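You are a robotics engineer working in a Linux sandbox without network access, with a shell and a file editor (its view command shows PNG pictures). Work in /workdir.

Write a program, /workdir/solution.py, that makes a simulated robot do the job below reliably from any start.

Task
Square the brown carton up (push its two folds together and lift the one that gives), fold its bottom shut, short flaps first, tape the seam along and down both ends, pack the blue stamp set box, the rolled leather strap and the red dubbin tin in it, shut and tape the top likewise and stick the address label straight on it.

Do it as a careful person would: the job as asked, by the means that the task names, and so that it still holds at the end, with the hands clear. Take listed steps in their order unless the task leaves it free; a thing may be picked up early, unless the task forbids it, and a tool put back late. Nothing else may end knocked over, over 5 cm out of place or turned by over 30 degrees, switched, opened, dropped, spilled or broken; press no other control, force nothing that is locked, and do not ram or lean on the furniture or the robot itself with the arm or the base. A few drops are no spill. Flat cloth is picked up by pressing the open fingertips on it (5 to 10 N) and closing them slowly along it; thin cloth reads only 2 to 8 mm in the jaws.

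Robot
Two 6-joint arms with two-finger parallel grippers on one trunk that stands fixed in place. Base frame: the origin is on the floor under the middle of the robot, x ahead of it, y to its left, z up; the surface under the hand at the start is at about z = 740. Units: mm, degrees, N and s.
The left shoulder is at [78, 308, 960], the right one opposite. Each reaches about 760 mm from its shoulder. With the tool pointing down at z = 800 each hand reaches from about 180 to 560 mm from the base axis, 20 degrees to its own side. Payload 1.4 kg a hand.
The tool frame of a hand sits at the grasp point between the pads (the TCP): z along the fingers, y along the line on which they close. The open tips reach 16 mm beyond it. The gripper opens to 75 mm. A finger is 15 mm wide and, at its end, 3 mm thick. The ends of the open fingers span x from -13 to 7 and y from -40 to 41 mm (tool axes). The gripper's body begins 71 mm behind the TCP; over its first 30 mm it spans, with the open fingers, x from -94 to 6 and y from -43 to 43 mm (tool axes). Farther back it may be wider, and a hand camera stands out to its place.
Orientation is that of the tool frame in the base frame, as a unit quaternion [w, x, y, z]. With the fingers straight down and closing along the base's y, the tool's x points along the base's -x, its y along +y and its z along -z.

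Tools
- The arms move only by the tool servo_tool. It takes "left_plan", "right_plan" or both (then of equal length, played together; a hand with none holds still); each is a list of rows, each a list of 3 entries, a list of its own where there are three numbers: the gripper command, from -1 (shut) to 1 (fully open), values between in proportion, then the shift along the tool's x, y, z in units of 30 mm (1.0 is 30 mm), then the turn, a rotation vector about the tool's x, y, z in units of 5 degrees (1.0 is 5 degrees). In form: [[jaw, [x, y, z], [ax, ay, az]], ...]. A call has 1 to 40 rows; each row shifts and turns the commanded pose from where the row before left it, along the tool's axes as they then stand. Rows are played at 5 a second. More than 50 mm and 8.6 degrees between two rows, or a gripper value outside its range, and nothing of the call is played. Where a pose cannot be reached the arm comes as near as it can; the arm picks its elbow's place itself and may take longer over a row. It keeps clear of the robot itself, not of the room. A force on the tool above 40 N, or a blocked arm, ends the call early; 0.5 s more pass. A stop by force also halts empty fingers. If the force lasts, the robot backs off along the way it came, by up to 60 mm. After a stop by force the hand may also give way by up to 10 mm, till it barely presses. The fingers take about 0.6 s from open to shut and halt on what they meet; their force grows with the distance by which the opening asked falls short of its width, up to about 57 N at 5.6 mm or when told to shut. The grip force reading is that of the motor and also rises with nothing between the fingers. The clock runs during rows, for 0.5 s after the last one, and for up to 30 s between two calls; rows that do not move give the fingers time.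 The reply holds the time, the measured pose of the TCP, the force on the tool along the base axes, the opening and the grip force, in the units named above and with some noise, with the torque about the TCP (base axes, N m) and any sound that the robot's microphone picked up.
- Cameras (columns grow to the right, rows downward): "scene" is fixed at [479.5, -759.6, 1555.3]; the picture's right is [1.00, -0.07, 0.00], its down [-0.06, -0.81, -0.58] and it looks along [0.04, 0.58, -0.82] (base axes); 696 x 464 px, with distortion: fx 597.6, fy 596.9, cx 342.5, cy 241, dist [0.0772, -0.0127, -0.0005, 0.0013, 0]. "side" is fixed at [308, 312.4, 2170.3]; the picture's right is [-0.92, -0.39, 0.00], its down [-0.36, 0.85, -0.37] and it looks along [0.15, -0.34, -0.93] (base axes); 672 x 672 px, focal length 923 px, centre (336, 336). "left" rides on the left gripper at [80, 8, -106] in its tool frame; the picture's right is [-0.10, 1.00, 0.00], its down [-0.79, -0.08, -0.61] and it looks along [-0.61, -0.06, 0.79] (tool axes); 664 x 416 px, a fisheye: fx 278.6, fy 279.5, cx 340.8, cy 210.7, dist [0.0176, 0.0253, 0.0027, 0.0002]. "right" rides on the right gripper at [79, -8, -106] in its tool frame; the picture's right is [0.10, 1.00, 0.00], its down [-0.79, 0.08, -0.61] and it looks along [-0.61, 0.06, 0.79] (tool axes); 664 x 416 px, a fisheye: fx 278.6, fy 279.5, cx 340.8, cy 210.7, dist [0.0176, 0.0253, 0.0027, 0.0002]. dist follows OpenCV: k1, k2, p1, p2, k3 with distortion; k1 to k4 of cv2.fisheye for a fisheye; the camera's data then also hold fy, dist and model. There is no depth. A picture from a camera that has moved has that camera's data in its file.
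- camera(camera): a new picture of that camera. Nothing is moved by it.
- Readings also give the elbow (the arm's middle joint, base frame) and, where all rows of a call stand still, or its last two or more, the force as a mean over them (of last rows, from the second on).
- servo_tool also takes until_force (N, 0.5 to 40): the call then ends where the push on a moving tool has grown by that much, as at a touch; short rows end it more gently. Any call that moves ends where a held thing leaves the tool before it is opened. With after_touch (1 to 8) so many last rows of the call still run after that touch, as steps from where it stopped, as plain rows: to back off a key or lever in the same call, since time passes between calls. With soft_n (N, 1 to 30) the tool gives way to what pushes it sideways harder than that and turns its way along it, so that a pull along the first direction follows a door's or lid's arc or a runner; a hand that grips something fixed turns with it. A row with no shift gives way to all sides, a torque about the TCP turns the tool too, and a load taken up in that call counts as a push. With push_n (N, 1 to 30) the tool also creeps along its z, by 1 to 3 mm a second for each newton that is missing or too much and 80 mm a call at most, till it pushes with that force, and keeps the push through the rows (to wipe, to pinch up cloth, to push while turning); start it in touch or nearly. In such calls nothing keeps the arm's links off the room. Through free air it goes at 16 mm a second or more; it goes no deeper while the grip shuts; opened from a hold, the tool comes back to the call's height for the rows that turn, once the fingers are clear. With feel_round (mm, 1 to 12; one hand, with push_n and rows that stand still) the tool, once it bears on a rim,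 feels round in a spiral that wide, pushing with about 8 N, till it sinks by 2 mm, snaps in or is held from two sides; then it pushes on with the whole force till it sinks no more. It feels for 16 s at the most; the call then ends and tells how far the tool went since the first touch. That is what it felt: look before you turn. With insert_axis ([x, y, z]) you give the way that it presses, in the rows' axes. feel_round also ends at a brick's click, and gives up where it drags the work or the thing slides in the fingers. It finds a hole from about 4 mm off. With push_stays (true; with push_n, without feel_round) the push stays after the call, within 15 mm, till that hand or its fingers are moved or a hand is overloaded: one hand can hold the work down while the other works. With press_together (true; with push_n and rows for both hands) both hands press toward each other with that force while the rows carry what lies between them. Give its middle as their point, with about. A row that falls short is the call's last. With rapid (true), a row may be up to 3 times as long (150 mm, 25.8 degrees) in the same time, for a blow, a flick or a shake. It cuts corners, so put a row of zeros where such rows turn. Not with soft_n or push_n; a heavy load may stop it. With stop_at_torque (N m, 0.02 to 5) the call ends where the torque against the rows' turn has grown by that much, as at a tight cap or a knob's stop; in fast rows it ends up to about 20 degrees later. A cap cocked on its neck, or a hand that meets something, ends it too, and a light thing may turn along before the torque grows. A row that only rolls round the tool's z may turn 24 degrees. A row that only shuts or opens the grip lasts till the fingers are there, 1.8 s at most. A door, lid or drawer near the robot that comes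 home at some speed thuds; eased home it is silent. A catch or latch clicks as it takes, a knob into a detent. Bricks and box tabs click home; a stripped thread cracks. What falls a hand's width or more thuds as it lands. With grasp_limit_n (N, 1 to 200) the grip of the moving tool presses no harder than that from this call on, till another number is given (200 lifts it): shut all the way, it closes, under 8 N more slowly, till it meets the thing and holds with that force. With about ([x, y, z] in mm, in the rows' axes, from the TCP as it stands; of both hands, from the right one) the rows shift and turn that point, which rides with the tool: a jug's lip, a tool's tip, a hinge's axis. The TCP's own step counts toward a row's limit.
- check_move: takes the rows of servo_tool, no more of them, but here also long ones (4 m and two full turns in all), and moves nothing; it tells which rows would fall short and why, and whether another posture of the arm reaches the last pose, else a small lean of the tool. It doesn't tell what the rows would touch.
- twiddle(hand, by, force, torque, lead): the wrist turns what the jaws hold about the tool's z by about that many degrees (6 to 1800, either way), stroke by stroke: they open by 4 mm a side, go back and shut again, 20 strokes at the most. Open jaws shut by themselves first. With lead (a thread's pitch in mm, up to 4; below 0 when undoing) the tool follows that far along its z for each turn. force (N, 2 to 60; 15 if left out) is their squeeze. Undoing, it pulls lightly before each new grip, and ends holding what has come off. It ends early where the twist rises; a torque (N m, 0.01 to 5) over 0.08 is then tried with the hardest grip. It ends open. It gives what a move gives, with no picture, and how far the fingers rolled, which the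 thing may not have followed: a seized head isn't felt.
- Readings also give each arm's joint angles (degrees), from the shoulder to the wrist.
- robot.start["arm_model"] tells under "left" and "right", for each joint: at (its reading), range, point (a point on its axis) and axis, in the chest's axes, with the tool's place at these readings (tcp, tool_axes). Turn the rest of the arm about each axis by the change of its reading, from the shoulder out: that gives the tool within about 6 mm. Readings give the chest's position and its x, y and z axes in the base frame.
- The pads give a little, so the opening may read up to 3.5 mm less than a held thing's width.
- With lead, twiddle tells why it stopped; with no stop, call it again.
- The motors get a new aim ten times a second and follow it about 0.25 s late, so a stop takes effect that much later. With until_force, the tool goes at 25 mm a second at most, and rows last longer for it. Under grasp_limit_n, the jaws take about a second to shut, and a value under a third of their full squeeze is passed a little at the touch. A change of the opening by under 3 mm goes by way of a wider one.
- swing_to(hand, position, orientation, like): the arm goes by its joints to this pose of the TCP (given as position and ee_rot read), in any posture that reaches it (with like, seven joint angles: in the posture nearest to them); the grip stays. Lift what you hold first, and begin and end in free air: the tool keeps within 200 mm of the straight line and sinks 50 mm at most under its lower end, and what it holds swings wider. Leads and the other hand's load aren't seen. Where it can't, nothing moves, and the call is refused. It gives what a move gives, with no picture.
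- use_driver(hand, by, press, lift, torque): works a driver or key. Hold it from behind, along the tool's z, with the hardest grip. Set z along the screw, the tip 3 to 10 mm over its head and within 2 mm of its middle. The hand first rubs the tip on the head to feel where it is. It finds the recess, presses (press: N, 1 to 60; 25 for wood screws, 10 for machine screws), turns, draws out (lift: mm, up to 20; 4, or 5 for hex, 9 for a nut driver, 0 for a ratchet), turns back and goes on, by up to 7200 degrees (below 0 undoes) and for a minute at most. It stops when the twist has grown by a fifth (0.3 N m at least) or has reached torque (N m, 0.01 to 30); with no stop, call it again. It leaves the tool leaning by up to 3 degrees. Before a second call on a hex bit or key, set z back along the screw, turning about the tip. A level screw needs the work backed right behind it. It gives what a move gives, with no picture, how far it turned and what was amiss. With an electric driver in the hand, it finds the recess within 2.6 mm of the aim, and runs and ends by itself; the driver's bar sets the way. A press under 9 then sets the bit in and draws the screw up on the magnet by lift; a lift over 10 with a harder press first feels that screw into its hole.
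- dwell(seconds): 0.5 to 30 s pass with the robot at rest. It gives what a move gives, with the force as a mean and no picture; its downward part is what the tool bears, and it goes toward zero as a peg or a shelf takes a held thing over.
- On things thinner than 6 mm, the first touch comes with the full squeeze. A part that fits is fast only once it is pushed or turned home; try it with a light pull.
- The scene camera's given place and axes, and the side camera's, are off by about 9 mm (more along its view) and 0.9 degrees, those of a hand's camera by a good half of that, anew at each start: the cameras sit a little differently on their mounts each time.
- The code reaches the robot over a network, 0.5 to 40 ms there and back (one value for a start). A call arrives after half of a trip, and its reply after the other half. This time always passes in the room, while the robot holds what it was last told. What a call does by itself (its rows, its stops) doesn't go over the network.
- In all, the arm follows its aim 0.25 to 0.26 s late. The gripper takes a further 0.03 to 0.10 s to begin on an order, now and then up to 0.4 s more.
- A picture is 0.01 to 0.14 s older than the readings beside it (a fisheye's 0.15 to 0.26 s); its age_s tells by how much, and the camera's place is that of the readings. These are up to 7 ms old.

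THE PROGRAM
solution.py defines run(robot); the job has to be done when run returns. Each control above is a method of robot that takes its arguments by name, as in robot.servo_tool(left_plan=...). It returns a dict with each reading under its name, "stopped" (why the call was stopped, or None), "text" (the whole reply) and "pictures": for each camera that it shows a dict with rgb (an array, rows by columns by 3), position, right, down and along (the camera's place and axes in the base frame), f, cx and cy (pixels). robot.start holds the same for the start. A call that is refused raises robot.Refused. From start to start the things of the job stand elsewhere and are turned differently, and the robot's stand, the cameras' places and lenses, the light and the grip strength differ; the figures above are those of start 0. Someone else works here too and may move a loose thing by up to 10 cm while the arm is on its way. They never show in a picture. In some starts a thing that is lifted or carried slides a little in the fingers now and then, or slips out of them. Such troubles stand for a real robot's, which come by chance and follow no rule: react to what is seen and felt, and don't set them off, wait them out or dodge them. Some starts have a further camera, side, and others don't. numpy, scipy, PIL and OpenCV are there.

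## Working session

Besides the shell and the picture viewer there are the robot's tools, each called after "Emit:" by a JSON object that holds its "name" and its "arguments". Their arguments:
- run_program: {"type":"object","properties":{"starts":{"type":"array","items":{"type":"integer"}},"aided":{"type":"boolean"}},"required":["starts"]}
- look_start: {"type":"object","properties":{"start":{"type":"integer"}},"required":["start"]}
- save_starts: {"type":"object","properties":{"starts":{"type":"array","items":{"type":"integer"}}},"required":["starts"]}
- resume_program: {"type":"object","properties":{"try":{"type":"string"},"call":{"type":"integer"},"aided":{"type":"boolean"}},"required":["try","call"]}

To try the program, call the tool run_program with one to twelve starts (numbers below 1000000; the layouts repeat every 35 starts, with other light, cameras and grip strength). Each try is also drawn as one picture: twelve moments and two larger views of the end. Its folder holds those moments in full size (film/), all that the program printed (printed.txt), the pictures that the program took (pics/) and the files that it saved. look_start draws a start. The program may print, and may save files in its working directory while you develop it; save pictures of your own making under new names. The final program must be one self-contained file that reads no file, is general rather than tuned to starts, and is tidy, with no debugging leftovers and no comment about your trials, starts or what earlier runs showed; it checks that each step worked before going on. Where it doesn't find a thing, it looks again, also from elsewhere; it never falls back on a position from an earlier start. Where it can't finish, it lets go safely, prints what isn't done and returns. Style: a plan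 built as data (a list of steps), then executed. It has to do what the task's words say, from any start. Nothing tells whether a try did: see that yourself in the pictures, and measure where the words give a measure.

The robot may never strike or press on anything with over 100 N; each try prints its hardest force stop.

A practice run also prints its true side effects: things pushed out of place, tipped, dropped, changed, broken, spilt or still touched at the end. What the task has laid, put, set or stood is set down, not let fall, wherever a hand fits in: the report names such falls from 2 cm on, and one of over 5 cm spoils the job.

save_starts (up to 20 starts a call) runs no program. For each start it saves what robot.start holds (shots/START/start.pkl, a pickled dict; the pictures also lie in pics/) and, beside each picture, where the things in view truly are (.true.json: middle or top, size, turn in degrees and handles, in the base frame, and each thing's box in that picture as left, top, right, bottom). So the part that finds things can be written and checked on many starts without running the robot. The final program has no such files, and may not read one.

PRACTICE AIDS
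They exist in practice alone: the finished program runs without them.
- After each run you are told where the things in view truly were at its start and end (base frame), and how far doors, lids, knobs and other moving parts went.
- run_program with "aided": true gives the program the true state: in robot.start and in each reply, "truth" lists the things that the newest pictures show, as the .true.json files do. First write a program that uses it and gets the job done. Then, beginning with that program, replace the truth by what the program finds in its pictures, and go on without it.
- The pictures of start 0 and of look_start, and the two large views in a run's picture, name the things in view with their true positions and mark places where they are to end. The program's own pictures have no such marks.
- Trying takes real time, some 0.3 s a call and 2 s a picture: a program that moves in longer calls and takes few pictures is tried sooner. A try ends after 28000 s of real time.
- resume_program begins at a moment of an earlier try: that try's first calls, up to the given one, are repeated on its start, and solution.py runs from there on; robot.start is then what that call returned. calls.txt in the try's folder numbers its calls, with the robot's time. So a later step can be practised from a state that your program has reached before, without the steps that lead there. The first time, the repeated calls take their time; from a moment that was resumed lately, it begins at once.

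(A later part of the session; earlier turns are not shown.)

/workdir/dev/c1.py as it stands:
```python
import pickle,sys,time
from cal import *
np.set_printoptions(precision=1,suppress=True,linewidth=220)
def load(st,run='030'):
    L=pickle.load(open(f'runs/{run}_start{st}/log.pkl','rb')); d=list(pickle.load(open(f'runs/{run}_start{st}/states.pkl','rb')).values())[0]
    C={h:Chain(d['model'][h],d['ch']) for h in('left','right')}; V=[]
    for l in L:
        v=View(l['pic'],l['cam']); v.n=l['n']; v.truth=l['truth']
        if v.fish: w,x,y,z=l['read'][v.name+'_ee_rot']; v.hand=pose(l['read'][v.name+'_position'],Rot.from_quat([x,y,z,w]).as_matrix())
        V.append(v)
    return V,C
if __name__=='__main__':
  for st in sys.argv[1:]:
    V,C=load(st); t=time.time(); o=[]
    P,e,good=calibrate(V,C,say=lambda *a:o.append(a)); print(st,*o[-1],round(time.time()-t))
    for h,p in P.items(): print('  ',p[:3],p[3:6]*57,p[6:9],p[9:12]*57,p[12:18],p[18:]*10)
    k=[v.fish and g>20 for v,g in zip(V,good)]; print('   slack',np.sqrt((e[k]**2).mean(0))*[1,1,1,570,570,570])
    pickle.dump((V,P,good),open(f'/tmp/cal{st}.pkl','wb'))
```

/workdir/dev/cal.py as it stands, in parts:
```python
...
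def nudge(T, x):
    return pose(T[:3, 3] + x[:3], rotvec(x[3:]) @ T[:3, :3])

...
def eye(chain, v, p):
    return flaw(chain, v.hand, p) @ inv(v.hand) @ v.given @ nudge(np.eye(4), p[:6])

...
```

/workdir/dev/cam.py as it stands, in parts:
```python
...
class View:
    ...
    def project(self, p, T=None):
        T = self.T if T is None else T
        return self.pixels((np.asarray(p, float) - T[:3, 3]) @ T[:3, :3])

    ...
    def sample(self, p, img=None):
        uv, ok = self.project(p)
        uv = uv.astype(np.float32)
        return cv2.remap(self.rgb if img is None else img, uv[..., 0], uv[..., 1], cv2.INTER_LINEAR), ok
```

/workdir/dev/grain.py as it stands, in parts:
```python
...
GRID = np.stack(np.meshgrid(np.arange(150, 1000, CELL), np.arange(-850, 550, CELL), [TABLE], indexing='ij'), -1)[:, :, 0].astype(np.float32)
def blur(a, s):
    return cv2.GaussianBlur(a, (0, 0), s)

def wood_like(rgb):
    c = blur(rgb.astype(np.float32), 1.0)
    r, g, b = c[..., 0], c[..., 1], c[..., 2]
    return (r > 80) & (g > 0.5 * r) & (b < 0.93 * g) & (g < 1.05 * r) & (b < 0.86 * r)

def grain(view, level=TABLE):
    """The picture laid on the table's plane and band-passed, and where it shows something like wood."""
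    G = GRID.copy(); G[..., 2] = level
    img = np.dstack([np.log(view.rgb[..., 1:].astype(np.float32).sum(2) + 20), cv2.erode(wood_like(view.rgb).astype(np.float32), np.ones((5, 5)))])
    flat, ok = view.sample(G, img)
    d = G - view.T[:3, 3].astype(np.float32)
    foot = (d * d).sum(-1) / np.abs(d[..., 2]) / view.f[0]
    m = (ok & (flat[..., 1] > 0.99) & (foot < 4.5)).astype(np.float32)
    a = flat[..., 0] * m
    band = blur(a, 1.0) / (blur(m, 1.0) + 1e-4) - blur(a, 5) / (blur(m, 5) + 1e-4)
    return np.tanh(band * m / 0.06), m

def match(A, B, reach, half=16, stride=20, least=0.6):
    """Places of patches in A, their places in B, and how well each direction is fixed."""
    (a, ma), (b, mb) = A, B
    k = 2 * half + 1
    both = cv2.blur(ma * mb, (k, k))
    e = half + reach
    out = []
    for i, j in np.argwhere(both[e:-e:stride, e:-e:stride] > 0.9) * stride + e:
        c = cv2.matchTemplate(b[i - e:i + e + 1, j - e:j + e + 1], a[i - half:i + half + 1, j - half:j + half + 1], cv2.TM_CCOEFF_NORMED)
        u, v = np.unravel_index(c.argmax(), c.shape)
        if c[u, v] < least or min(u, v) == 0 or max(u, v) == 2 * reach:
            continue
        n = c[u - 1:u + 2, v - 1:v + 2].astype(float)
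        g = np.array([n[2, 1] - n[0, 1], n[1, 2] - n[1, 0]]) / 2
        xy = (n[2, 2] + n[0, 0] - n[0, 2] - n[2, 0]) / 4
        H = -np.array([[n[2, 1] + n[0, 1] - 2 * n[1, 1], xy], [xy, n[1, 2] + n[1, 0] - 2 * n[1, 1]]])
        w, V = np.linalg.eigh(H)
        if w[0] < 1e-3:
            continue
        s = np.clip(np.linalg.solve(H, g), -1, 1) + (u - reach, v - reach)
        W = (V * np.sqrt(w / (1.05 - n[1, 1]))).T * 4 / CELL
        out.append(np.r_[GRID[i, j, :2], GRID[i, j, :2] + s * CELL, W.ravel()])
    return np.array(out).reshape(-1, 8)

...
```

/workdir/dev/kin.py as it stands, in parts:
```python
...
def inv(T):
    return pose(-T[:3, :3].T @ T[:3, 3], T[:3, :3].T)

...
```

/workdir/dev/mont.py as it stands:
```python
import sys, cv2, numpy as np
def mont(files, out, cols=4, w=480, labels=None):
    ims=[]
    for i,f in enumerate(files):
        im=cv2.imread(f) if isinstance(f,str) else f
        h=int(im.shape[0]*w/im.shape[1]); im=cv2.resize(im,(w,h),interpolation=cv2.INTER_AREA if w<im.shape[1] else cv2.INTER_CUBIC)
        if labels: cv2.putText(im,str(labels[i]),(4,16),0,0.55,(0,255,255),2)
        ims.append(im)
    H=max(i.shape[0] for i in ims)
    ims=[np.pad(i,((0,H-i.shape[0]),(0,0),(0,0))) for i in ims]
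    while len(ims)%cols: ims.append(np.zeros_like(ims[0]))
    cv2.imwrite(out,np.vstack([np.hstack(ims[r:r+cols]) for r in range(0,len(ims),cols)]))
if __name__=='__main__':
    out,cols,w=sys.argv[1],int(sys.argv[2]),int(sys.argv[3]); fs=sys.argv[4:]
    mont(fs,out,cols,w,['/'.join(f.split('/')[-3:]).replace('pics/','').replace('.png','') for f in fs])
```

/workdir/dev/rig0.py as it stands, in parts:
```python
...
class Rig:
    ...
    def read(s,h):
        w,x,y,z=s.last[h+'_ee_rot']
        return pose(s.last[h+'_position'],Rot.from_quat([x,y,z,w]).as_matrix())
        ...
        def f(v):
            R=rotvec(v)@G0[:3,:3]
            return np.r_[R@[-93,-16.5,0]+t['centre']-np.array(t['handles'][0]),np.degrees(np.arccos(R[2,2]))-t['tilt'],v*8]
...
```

View /workdir/v/a.png

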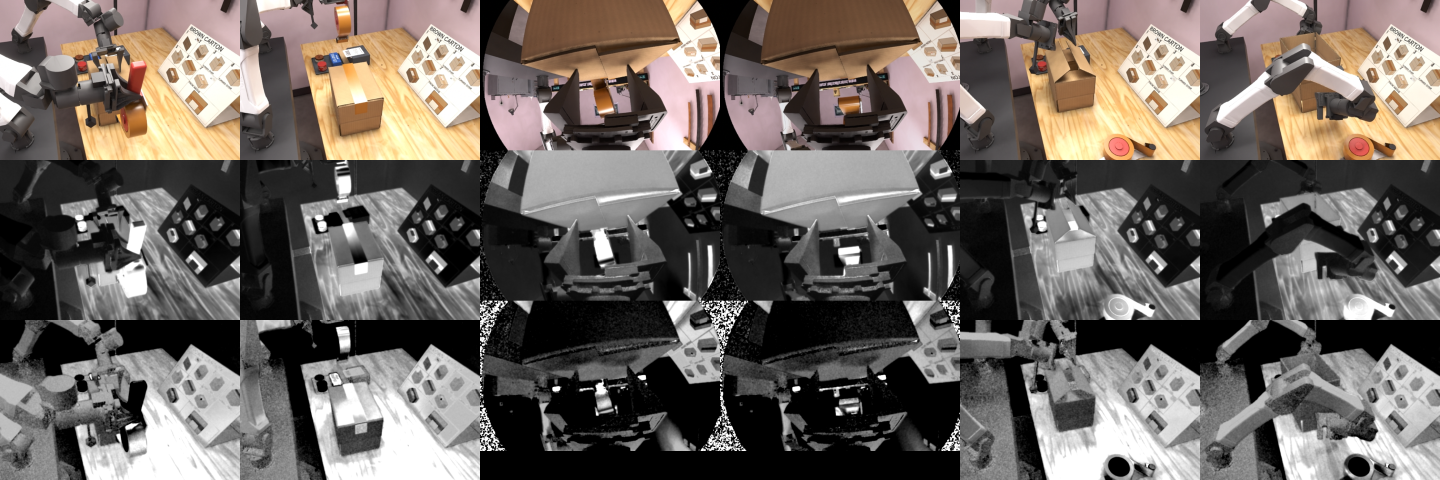

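```bash
cd /workdir && python3 - <<'E'
s=open('dev/grain.py').read()
a=s.index('def grain'); b=s.index('def match')
s=s[:a]+'''def grain(view):
    """The picture laid on the table's plane and band-passed, and where it shows wood grain."""
    c = np.log(view.rgb.astype(np.float32) + 10)
    img = np.dstack([(c[..., 1] + c[..., 2]) / 2, c[..., 0] - c[..., 2], cv2.erode(wood_like(view.rgb).astype(np.float32), np.ones((5, 5)))])
    flat, ok = view.sample(GRID, img)
    d = GRID - view.T[:3, 3].astype(np.float32)
    foot = (d * d).sum(-1) / np.abs(d[..., 2]) / view.f[0]
    m = (ok & (flat[..., 2] > 0.99) & (foot < 4.5)).astype(np.float32)
    band = lambda k, fine, wide: blur(flat[..., k] * m, fine) / (blur(m, fine) + 1e-4) - blur(flat[..., k] * m, wide) / (blur(m, wide) + 1e-4)
    plain = blur(m * (np.abs(band(1, 2, 7)) < 0.014), 8) > 0.6 * blur(m, 8) + 0.05
    wood = m * (1 - cv2.dilate(plain.astype(np.float32), np.ones((25, 25))))
    return np.tanh(band(0, 1, 5) * wood / 0.06), wood

'''+s[b:]
open('dev/grain.py','w').write(s)
E
cat > dev/t2.py <<'E'
from c1 import *
from mont import mont
ims=[]
for st in (1,17,19):
    V,C=load(st)
    for v in (V[0],V[1],V[2],V[5],V[13],V[15]):
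        a,m=grain(v); ims.append(np.dstack([((a*100+128)*m)[::-1,::-1].astype(np.uint8)]*3))
mont(ims,'v/a.png',6,230)
E
python3 dev/t2.py; (python3 dev/c1.py 1 17 19 > /tmp/o1 2>&1 &) ; python3 dev/c1.py 10 30 2; sleep 3; cat /tmp/o1
```

```text
10 16909 [0.2 0.4 0.6 1. ] [  97 1260 2533 3226  207  599  455 1571  380 1320  326 1151 2511  451 1851 1585 1149 1096  802 2453 1334  926 1676  546  113  688  256  722  112  793  169    0] 25
   [-1.3  3.3  3.4] [0.4 0.4 0.4] [ 3.  -2.5 -3.6] [-0.2 -0.8 -0. ] [ 0.1 -0.   0.3  0.7  0.  -0.7] [ 0.7 -0.1  3.8  6.4]
   [ 6.6  4.7 -1.6] [0.1 0.4 0.1] [-2.9 -0.6 -1. ] [ 0.  -0.9 -0. ] [ 0.   0.4  0.4 -0.2  0.9  0.1] [ 0.2 -0.   3.7  7.8]
   slack [0.4 0.6 0.4 0.7 0.8 1.4]
30 12176 [0.3 0.5 0.7 1.3] [ 521  693  883 2695  462  865  466  944  391 1089  371  638  777  364 1310  791  761  301  859 1213  595  528  960  670    0  664  610  621  427  621  406  112] 22
   [1.1 3.  4.7] [-0.1  0.1  0.1] [-3.7 -1.7 -3.5] [-0.3 -1.5 -0.1] [ 0.8  0.4  0.3 -1.3  0.9 -1.3] [ 0.8 -0.5  3.2  7.3]
   [  1.6   2.7 -15. ] [-0.2  0.2  0. ] [ 6.2  4.6 -4.4] [ 0.1 -1.1  0.1] [ 0.3  0.6 -0.   3.3  3.8 -0.6] [0.1 0.4 4.4 9.6]
   slack [0.4 0.6 0.4 0.8 0.8 1.3]
2 14698 [0.3 0.5 0.7 1.1] [ 718  732 2103 2224  631  861  805  742  851 1049  875  597 2114  960 1145  971  668  360  964 1943  595  420 1297  833   60  604  545  741  602  506  394    0] 25
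   [-3.  -4.6 -4.8] [ 0.1 -0.3 -0. ] [ 0.5  0.5 -5.1] [ 0.  -0.9  0. ] [-0.1  0.3 -0.3  1.2 -0.2 -2.4] [ 0.7 -0.6  3.7  6.5]
   [-0.4  3.6  8.2] [-0.   0.5  0.4] [-3.2 -1.1 -0.6] [-0.1 -0.6 -0.1] [-0.4  0.3  0.1 -0.1 -2.   1.6] [ 0.2 -0.1  3.6  8.9]
   slack [0.4 0.7 0.4 0.7 0.7 1.5]
1 15015 [0.3 0.5 0.8 1.4] [ 142 1233 1607 2142  519  938  790 1047  506 1045  750  681 1524  877 1340 1341 1125  783  632 1160  921  677 1580  612   73  511  478  904  382  829  366   31] 24
   [ 0.9 -1.6 -7.4] [-0.3  0.5  0.4] [-2.8 -0.6 -1.6] [-0.2 -1.3  0. ] [-0.   0.2  0.7 -2.4  0.9 -2.4] [ 0.8 -0.2  3.1  7. ]
   [4.1 3.5 2.9] [ 0.2  0.1 -0.1] [ 2.9  5.1 -0.3] [ 0.1 -0.8  0.1] [ 0.4  0.5  0.4 -1.3  1.3 -1. ] [ 0.  -0.1  3.3  9. ]
   slack [0.3 0.6 0.4 0.7 0.7 1.4]
17 12725 [0.2 0.4 0.7 1.2] [ 535  822 1678 2515  360  896  605  684  453  852  399  508 1414  534  965  810  664  285  871 2162  517  544  981  607    0  463  712  583  467  471  425    0] 22
   [1.7 4.9 6.2] [-0.1  0.4  0.2] [ 1.1  1.4 -3.5] [-0.  -1.3  0. ] [-0.1  0.4  0.1 -0.8  0.5  2.5] [ 0.5 -0.1  2.7  5.3]
   [-0.5 -0.5  2.5] [-0.   0.   0.1] [-1.2 -1.3  0.3] [-0.2 -0.7 -0. ] [-0.3  0.4  0.1 -2.2 -1.9  1.3] [0.1 0.2 3.4 7.3]
   slack [0.4 0.6 0.4 0.7 0.8 1.4]
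19 9465 [0.3 0.4 0.7 1.2] [ 357  801 1514 2203  449  618  353  384  331  715  380  430 1582  459  932  366  374  219  800 1202  355  470  381  417    3  622  118  199  159  213  384    0] 21
   [ 7.4 -1.4  6.2] [-0.3  0.2  0. ] [ 3.   0.  -4.9] [ 0.1 -0.7  0.1] [-0.3 -0.   0.   1.8 -2.  -3.3] [ 0.5 -0.2  4.3  2.2]
   [1.4 2.8 6.3] [-0.2  0.  -0. ] [-1.3 -0.8 -2.1] [-0. -1.  0.] [0.  0.7 0.  1.  0.6 1. ] [0.1 0.1 4.1 9.1]
   slack [0.5 0.6 0.3 0.7 0.6 1.3]
```

View /workdir/v/a.png

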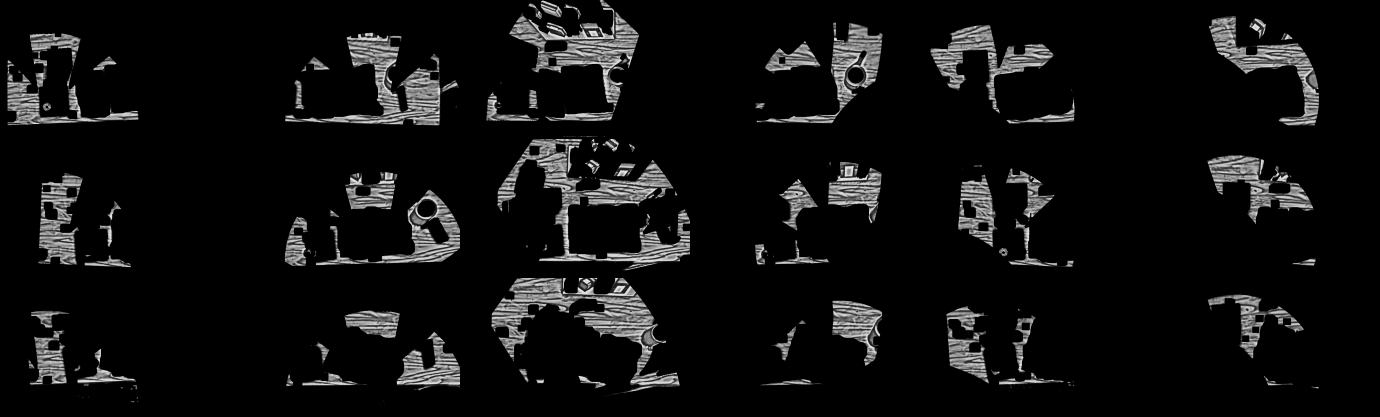

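```bash
cd /workdir && cat > dev/t4.py <<'E'
from c1 import *
from mont import mont
ims=[]
for st in (1,2,10,17,19,30):
    V,P,good=pickle.load(open(f'/tmp/cal{st}.pkl','rb'))
    for h in P:
        W=[v for v in V if v.name==h]; v=W[0]
        im=np.percentile([w.rgb for w in W],75,axis=0).astype(np.uint8)
        M0=inv(v.hand)@v.given; M=M0@nudge(np.eye(4),P[h][:6]); o=[]
        for k in(-1,1):
            p=np.array([[6,37.5*k,16],[6,37.5*k,0],[6,37.5*k,-20]]); u=v.project(p,M)[0]; u0=v.project(p,M0)[0]
            A=np.array([[5,0,55-5*u[0,0]],[0,5,60-5*u[0,1]]]); c=cv2.warpAffine(im[...,::-1].copy(),A,(110,170),flags=cv2.INTER_CUBIC)
            for x in u: cv2.circle(c,tuple((A@np.r_[x,1]).astype(int)),2,(0,255,0),-1)
            cv2.circle(c,tuple((A@np.r_[u0[0],1]).astype(int)),2,(0,0,255),-1)
            o.append(c)
        ims.append(cv2.hconcat(o))
mont(ims,'v/a.png',6,220); print(np.round(M0,2))
E
python3 dev/t4.py
```

```text
[[   0.1   -0.8   -0.6   77.7]
 [   1.     0.1    0.1   -7.6]
 [  -0.    -0.6    0.8 -104.3]
 [   0.     0.     0.     1. ]]
```

View /workdir/v/a.png

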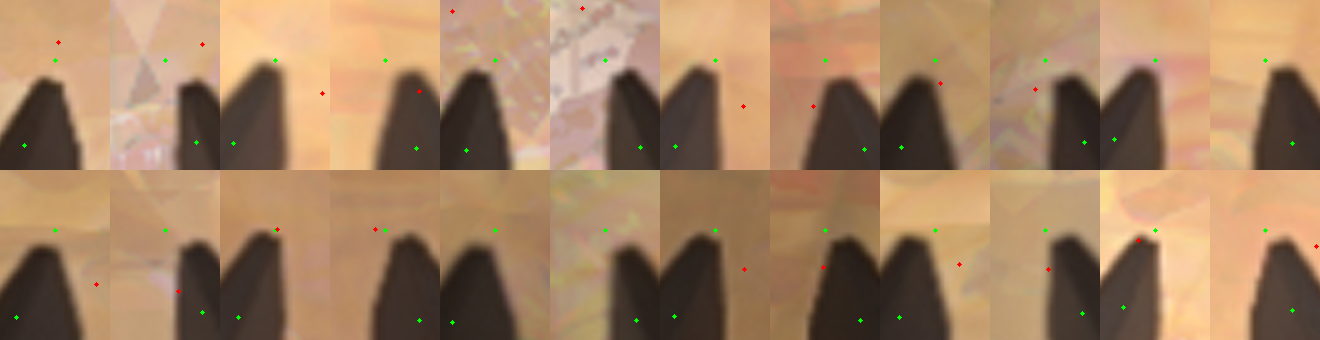

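```bash
cd /workdir && ls dev && wc -l dev/*.py && cat dev/kin.py dev/cam.py
```

```text
a1.py
a2.py
a3.py
build.py
c1.py
cal.py
cam.py
crop.py
dry.py
e1.py
e10.py
e11.py
e12.py
e13.py
e14.py
e15.py
e16.py
e17.py
e18.py
e19.py
e2.py
e20.py
e3.py
e4.py
e5.py
e6.py
e7.py
e8.py
e9.py
f1.py
geo.py
grain.py
gv.py
kin.py
lay.py
mont.py
out.sh
rig0.py
s1.py
s2.py
sc.py
show.py
t1.py
t2.py
t3.py
t4.py
   63 dev/a1.py
   20 dev/a2.py
   14 dev/a3.py
   10 dev/build.py
   18 dev/c1.py
   56 dev/cal.py
   55 dev/cam.py
   11 dev/crop.py
   42 dev/dry.py
   26 dev/e1.py
   20 dev/e10.py
   18 dev/e11.py
   22 dev/e12.py
   12 dev/e13.py
   28 dev/e14.py
   21 dev/e15.py
   13 dev/e16.py
   20 dev/e17.py
   32 dev/e18.py
   16 dev/e19.py
   24 dev/e2.py
   20 dev/e20.py
   29 dev/e3.py
   28 dev/e4.py
   22 dev/e5.py
   18 dev/e6.py
   15 dev/e7.py
   24 dev/e8.py
   18 dev/e9.py
   28 dev/f1.py
   24 dev/geo.py
   73 dev/grain.py
   16 dev/gv.py
  119 dev/kin.py
   13 dev/lay.py
   15 dev/mont.py
  127 dev/rig0.py
   17 dev/s1.py
   16 dev/s2.py
    7 dev/sc.py
    9 dev/show.py
   15 dev/t1.py
    8 dev/t2.py
   25 dev/t3.py
   17 dev/t4.py
 1244 total
import numpy as np
from scipy.spatial.transform import Rotation as Rot

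def unit(v):
    v = np.asarray(v, float)
    return v / np.linalg.norm(v)

def skew(a):
    return np.array([[0, -a[2], a[1]], [a[2], 0, -a[0]], [-a[1], a[0], 0.0]])

def rotvec(v):
    """Rotation matrix of a rotation vector in radians."""
    t = float(np.sqrt(v[0] * v[0] + v[1] * v[1] + v[2] * v[2]))
    if t < 1e-12:
        return np.eye(3)
    k = skew(np.asarray(v) / t)
    return np.eye(3) + np.sin(t) * k + (1 - np.cos(t)) * k @ k

def turn(axis, deg):
    return rotvec(unit(axis) * np.radians(deg))

def logrot(R):
    v = np.array([R[2, 1] - R[1, 2], R[0, 2] - R[2, 0], R[1, 0] - R[0, 1]]) / 2
    s, c = np.linalg.norm(v), (np.trace(R) - 1) / 2
    if c < -0.99:
        return Rot.from_matrix(R).as_rotvec()
    return v if s < 1e-9 else v * np.arctan2(s, c) / s

def pose(p=(0, 0, 0), R=None):
    T = np.eye(4)
    T[:3, 3] = p
    if R is not None:
        T[:3, :3] = R
    return T

def inv(T):
    return pose(-T[:3, :3].T @ T[:3, 3], T[:3, :3].T)

def apply(T, p):
    return np.asarray(p, float) @ T[:3, :3].T + T[:3, 3]

def axes(z, x=None, y=None):
    """Tool axes with the fingers along z, and x (or y) as near as can be to the one given."""
    z = unit(z)
    y = unit(np.cross(z, x)) if y is None else unit(np.asarray(y, float) - np.dot(y, z) * z)
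    return np.column_stack([np.cross(y, z), y, z])

def blend(A, B, t):
    return pose(A[:3, 3] + t * (B[:3, 3] - A[:3, 3]), A[:3, :3] @ rotvec(t * logrot(A[:3, :3].T @ B[:3, :3])))

def gap(A, B):
    return np.linalg.norm(A[:3, 3] - B[:3, 3]), np.degrees(np.linalg.norm(logrot(A[:3, :3].T @ B[:3, :3])))

X, Y, Z = np.eye(3)
JOINTS = [0, 1, 3, 4, 5, 6]

class Chain:
    NEUTRAL = np.array([0, 0, 90, 0, 90, 0.0])

    def __init__(self, model, chest):
        self.at = np.array(model['at'])[JOINTS]
        self.range = np.array(model['range'])[JOINTS]
        self.point = apply(chest, np.array(model['point'])[JOINTS])
        self.axis = np.array([unit(chest[:3, :3] @ model['axis'][j]) for j in JOINTS])
        u, _, vt = np.linalg.svd(np.array(model['tool_axes']).T)
        self.tool = chest @ pose(model['tcp'], u @ vt)
        self.k = np.array([skew(a) for a in self.axis])
        self.kk = self.k @ self.k
        T, p, a = self.frames(self.NEUTRAL)
        self.base = np.r_[p[0, :2], p[1, 2]]
        self.offset, self.link = p[1, 0] - p[0, 0], p[4, 0] - p[3, 0]
        self.upper, self.fore = np.linalg.norm(p[2] - p[1]), np.linalg.norm(p[3] - p[2])
        self.crank = np.arctan2(p[3, 2] - p[2, 2], p[3, 0] - p[2, 0])
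        self.wrist = apply(inv(T), [p[4, 0], p[5, 1], p[5, 2]])
        self.sign = np.sign([a[0, 2], a[1, 1], a[2, 1], a[3, 1], a[4, 2], a[5, 0]])

    def frames(self, q):
        t = np.radians(q - self.at)[:, None, None]
        Rs = np.eye(3) + np.sin(t) * self.k + (1 - np.cos(t)) * self.kk
        R, p = np.eye(3), np.zeros(3)
        pts, axs = np.empty((6, 3)), np.empty((6, 3))
        for j in range(6):
            pts[j], axs[j] = R @ self.point[j] + p, R @ self.axis[j]
            R = R @ Rs[j]
            p = pts[j] - R @ self.point[j]
        return pose(p, R) @ self.tool, pts, axs

    def fk(self, q):
        return self.frames(q)[0]

    def solve(self, T):
        """Joint angles, degrees of slack to the nearest limit, and elbow and wrist points, for tool poses."""
        T = np.asarray(T)
        R = T[..., :3, :3]
        wrist = T[..., :3, 3] + R @ self.wrist
        w = wrist - self.base
        az = np.arctan2(w[..., 1], w[..., 0])
        out = np.stack([np.cos(az), np.sin(az), 0 * az], -1)
        side = np.stack([-np.sin(az), np.cos(az), 0 * az], -1)
        s = np.einsum('...i,...ij->...j', side, R)
        pitch = np.arctan2(-R[..., 2, 2], (out * R[..., 2]).sum(-1))
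        r = np.hypot(w[..., 0], w[..., 1]) - self.link * np.cos(pitch) - self.offset
        h = w[..., 2] + self.link * np.sin(pitch)
        a, b = self.upper, self.fore
        c = (r * r + h * h - a * a - b * b) / (2 * a * b)
        bend = np.arccos(np.clip(c, -1, 1))
        lift = np.arctan2(r, h) - np.arctan2(b * np.sin(bend), a + b * np.cos(bend))
        q = np.degrees(np.stack([az, lift, bend + self.crank - np.pi / 2, pitch - lift - bend - self.crank + np.pi / 2,
                                 np.arcsin(np.clip(s[..., 2], -1, 1)), np.arctan2(s[..., 0], s[..., 1])], -1))
        q = q * self.sign + self.NEUTRAL
        slack = np.minimum(q - self.range[:, 0], self.range[:, 1] - q).min(-1)
        slack = np.minimum(slack, (a + b - np.hypot(r, h)) * 0.7)
        elbow = self.base + out * (self.offset + a * np.sin(lift))[..., None] + Z * (a * np.cos(lift))[..., None]
        knuckle = self.base + out * (self.offset + r)[..., None] + Z * h[..., None]
        return q, slack, np.stack([elbow, knuckle, wrist], -2)

    def ik(self, T, q=None, **kw):
        q, slack, _ = self.solve(T)
        return q, (0 if slack > 0 else 2 - slack)
import cv2
from kin import *

class View:
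    """One picture with its lens and its place (camera to base)."""
    def __init__(self, d, name=''):
        self.name = name
        self.rgb = np.ascontiguousarray(d['rgb'])
        u, _, vt = np.linalg.svd(np.column_stack([d['right'], d['down'], d['along']]))
        self.given = pose(d['position'], u @ vt)
        self.T = self.given.copy()
        self.f = np.array([d['f'], d.get('fy', d['f'])], float)
        self.c = np.array([d['cx'], d['cy']], float)
        self.fish = d.get('model') == 'fisheye'
        self.dist = np.array(d.get('dist', np.zeros(5)), float)

    def pixels(self, q):
        if self.fish:
            r = np.hypot(q[..., 0], q[..., 1]) + 1e-9
            t = np.arctan2(r, q[..., 2])
            t2, k = t * t, self.dist
            s = t * (1 + t2 * (k[0] + t2 * (k[1] + t2 * (k[2] + t2 * k[3])))) / r
            x, y, ok = q[..., 0] * s, q[..., 1] * s, t < 1.1
        else:
            z = np.maximum(q[..., 2], 1.0)
            x, y = q[..., 0] / z, q[..., 1] / z
            r2 = x * x + y * y
            k1, k2, p1, p2, k3 = self.dist
            s = 1 + r2 * (k1 + r2 * (k2 + r2 * k3))
            x, y = x * s + 2 * p1 * x * y + p2 * (r2 + 2 * x * x), y * s + p1 * (r2 + 2 * y * y) + 2 * p2 * x * y
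            ok = r2 < 1
        uv = np.stack([x, y], -1) * self.f + self.c
        h, w = self.rgb.shape[:2]
        return uv, ok & (uv[..., 0] > 1) & (uv[..., 0] < w - 2) & (uv[..., 1] > 1) & (uv[..., 1] < h - 2)

    def project(self, p, T=None):
        T = self.T if T is None else T
        return self.pixels((np.asarray(p, float) - T[:3, 3]) @ T[:3, :3])

    def rays(self, uv):
        K = np.array([[self.f[0], 0, self.c[0]], [0, self.f[1], self.c[1]], [0, 0, 1]])
        uv = np.asarray(uv, float).reshape(-1, 1, 2)
        xy = (cv2.fisheye.undistortPoints if self.fish else cv2.undistortPoints)(uv, K, self.dist)[:, 0]
        d = np.c_[xy, np.ones(len(xy))]
        return d / np.linalg.norm(d, axis=1, keepdims=True)

    def on_level(self, uv, z, T=None):
        T = self.T if T is None else T
        d = self.rays(uv) @ T[:3, :3].T
        return T[:3, 3] + d * ((z - T[2, 3]) / d[:, 2])[:, None]

    def sample(self, p, img=None):
        uv, ok = self.project(p)
        uv = uv.astype(np.float32)
        return cv2.remap(self.rgb if img is None else img, uv[..., 0], uv[..., 1], cv2.INTER_LINEAR), ok
```

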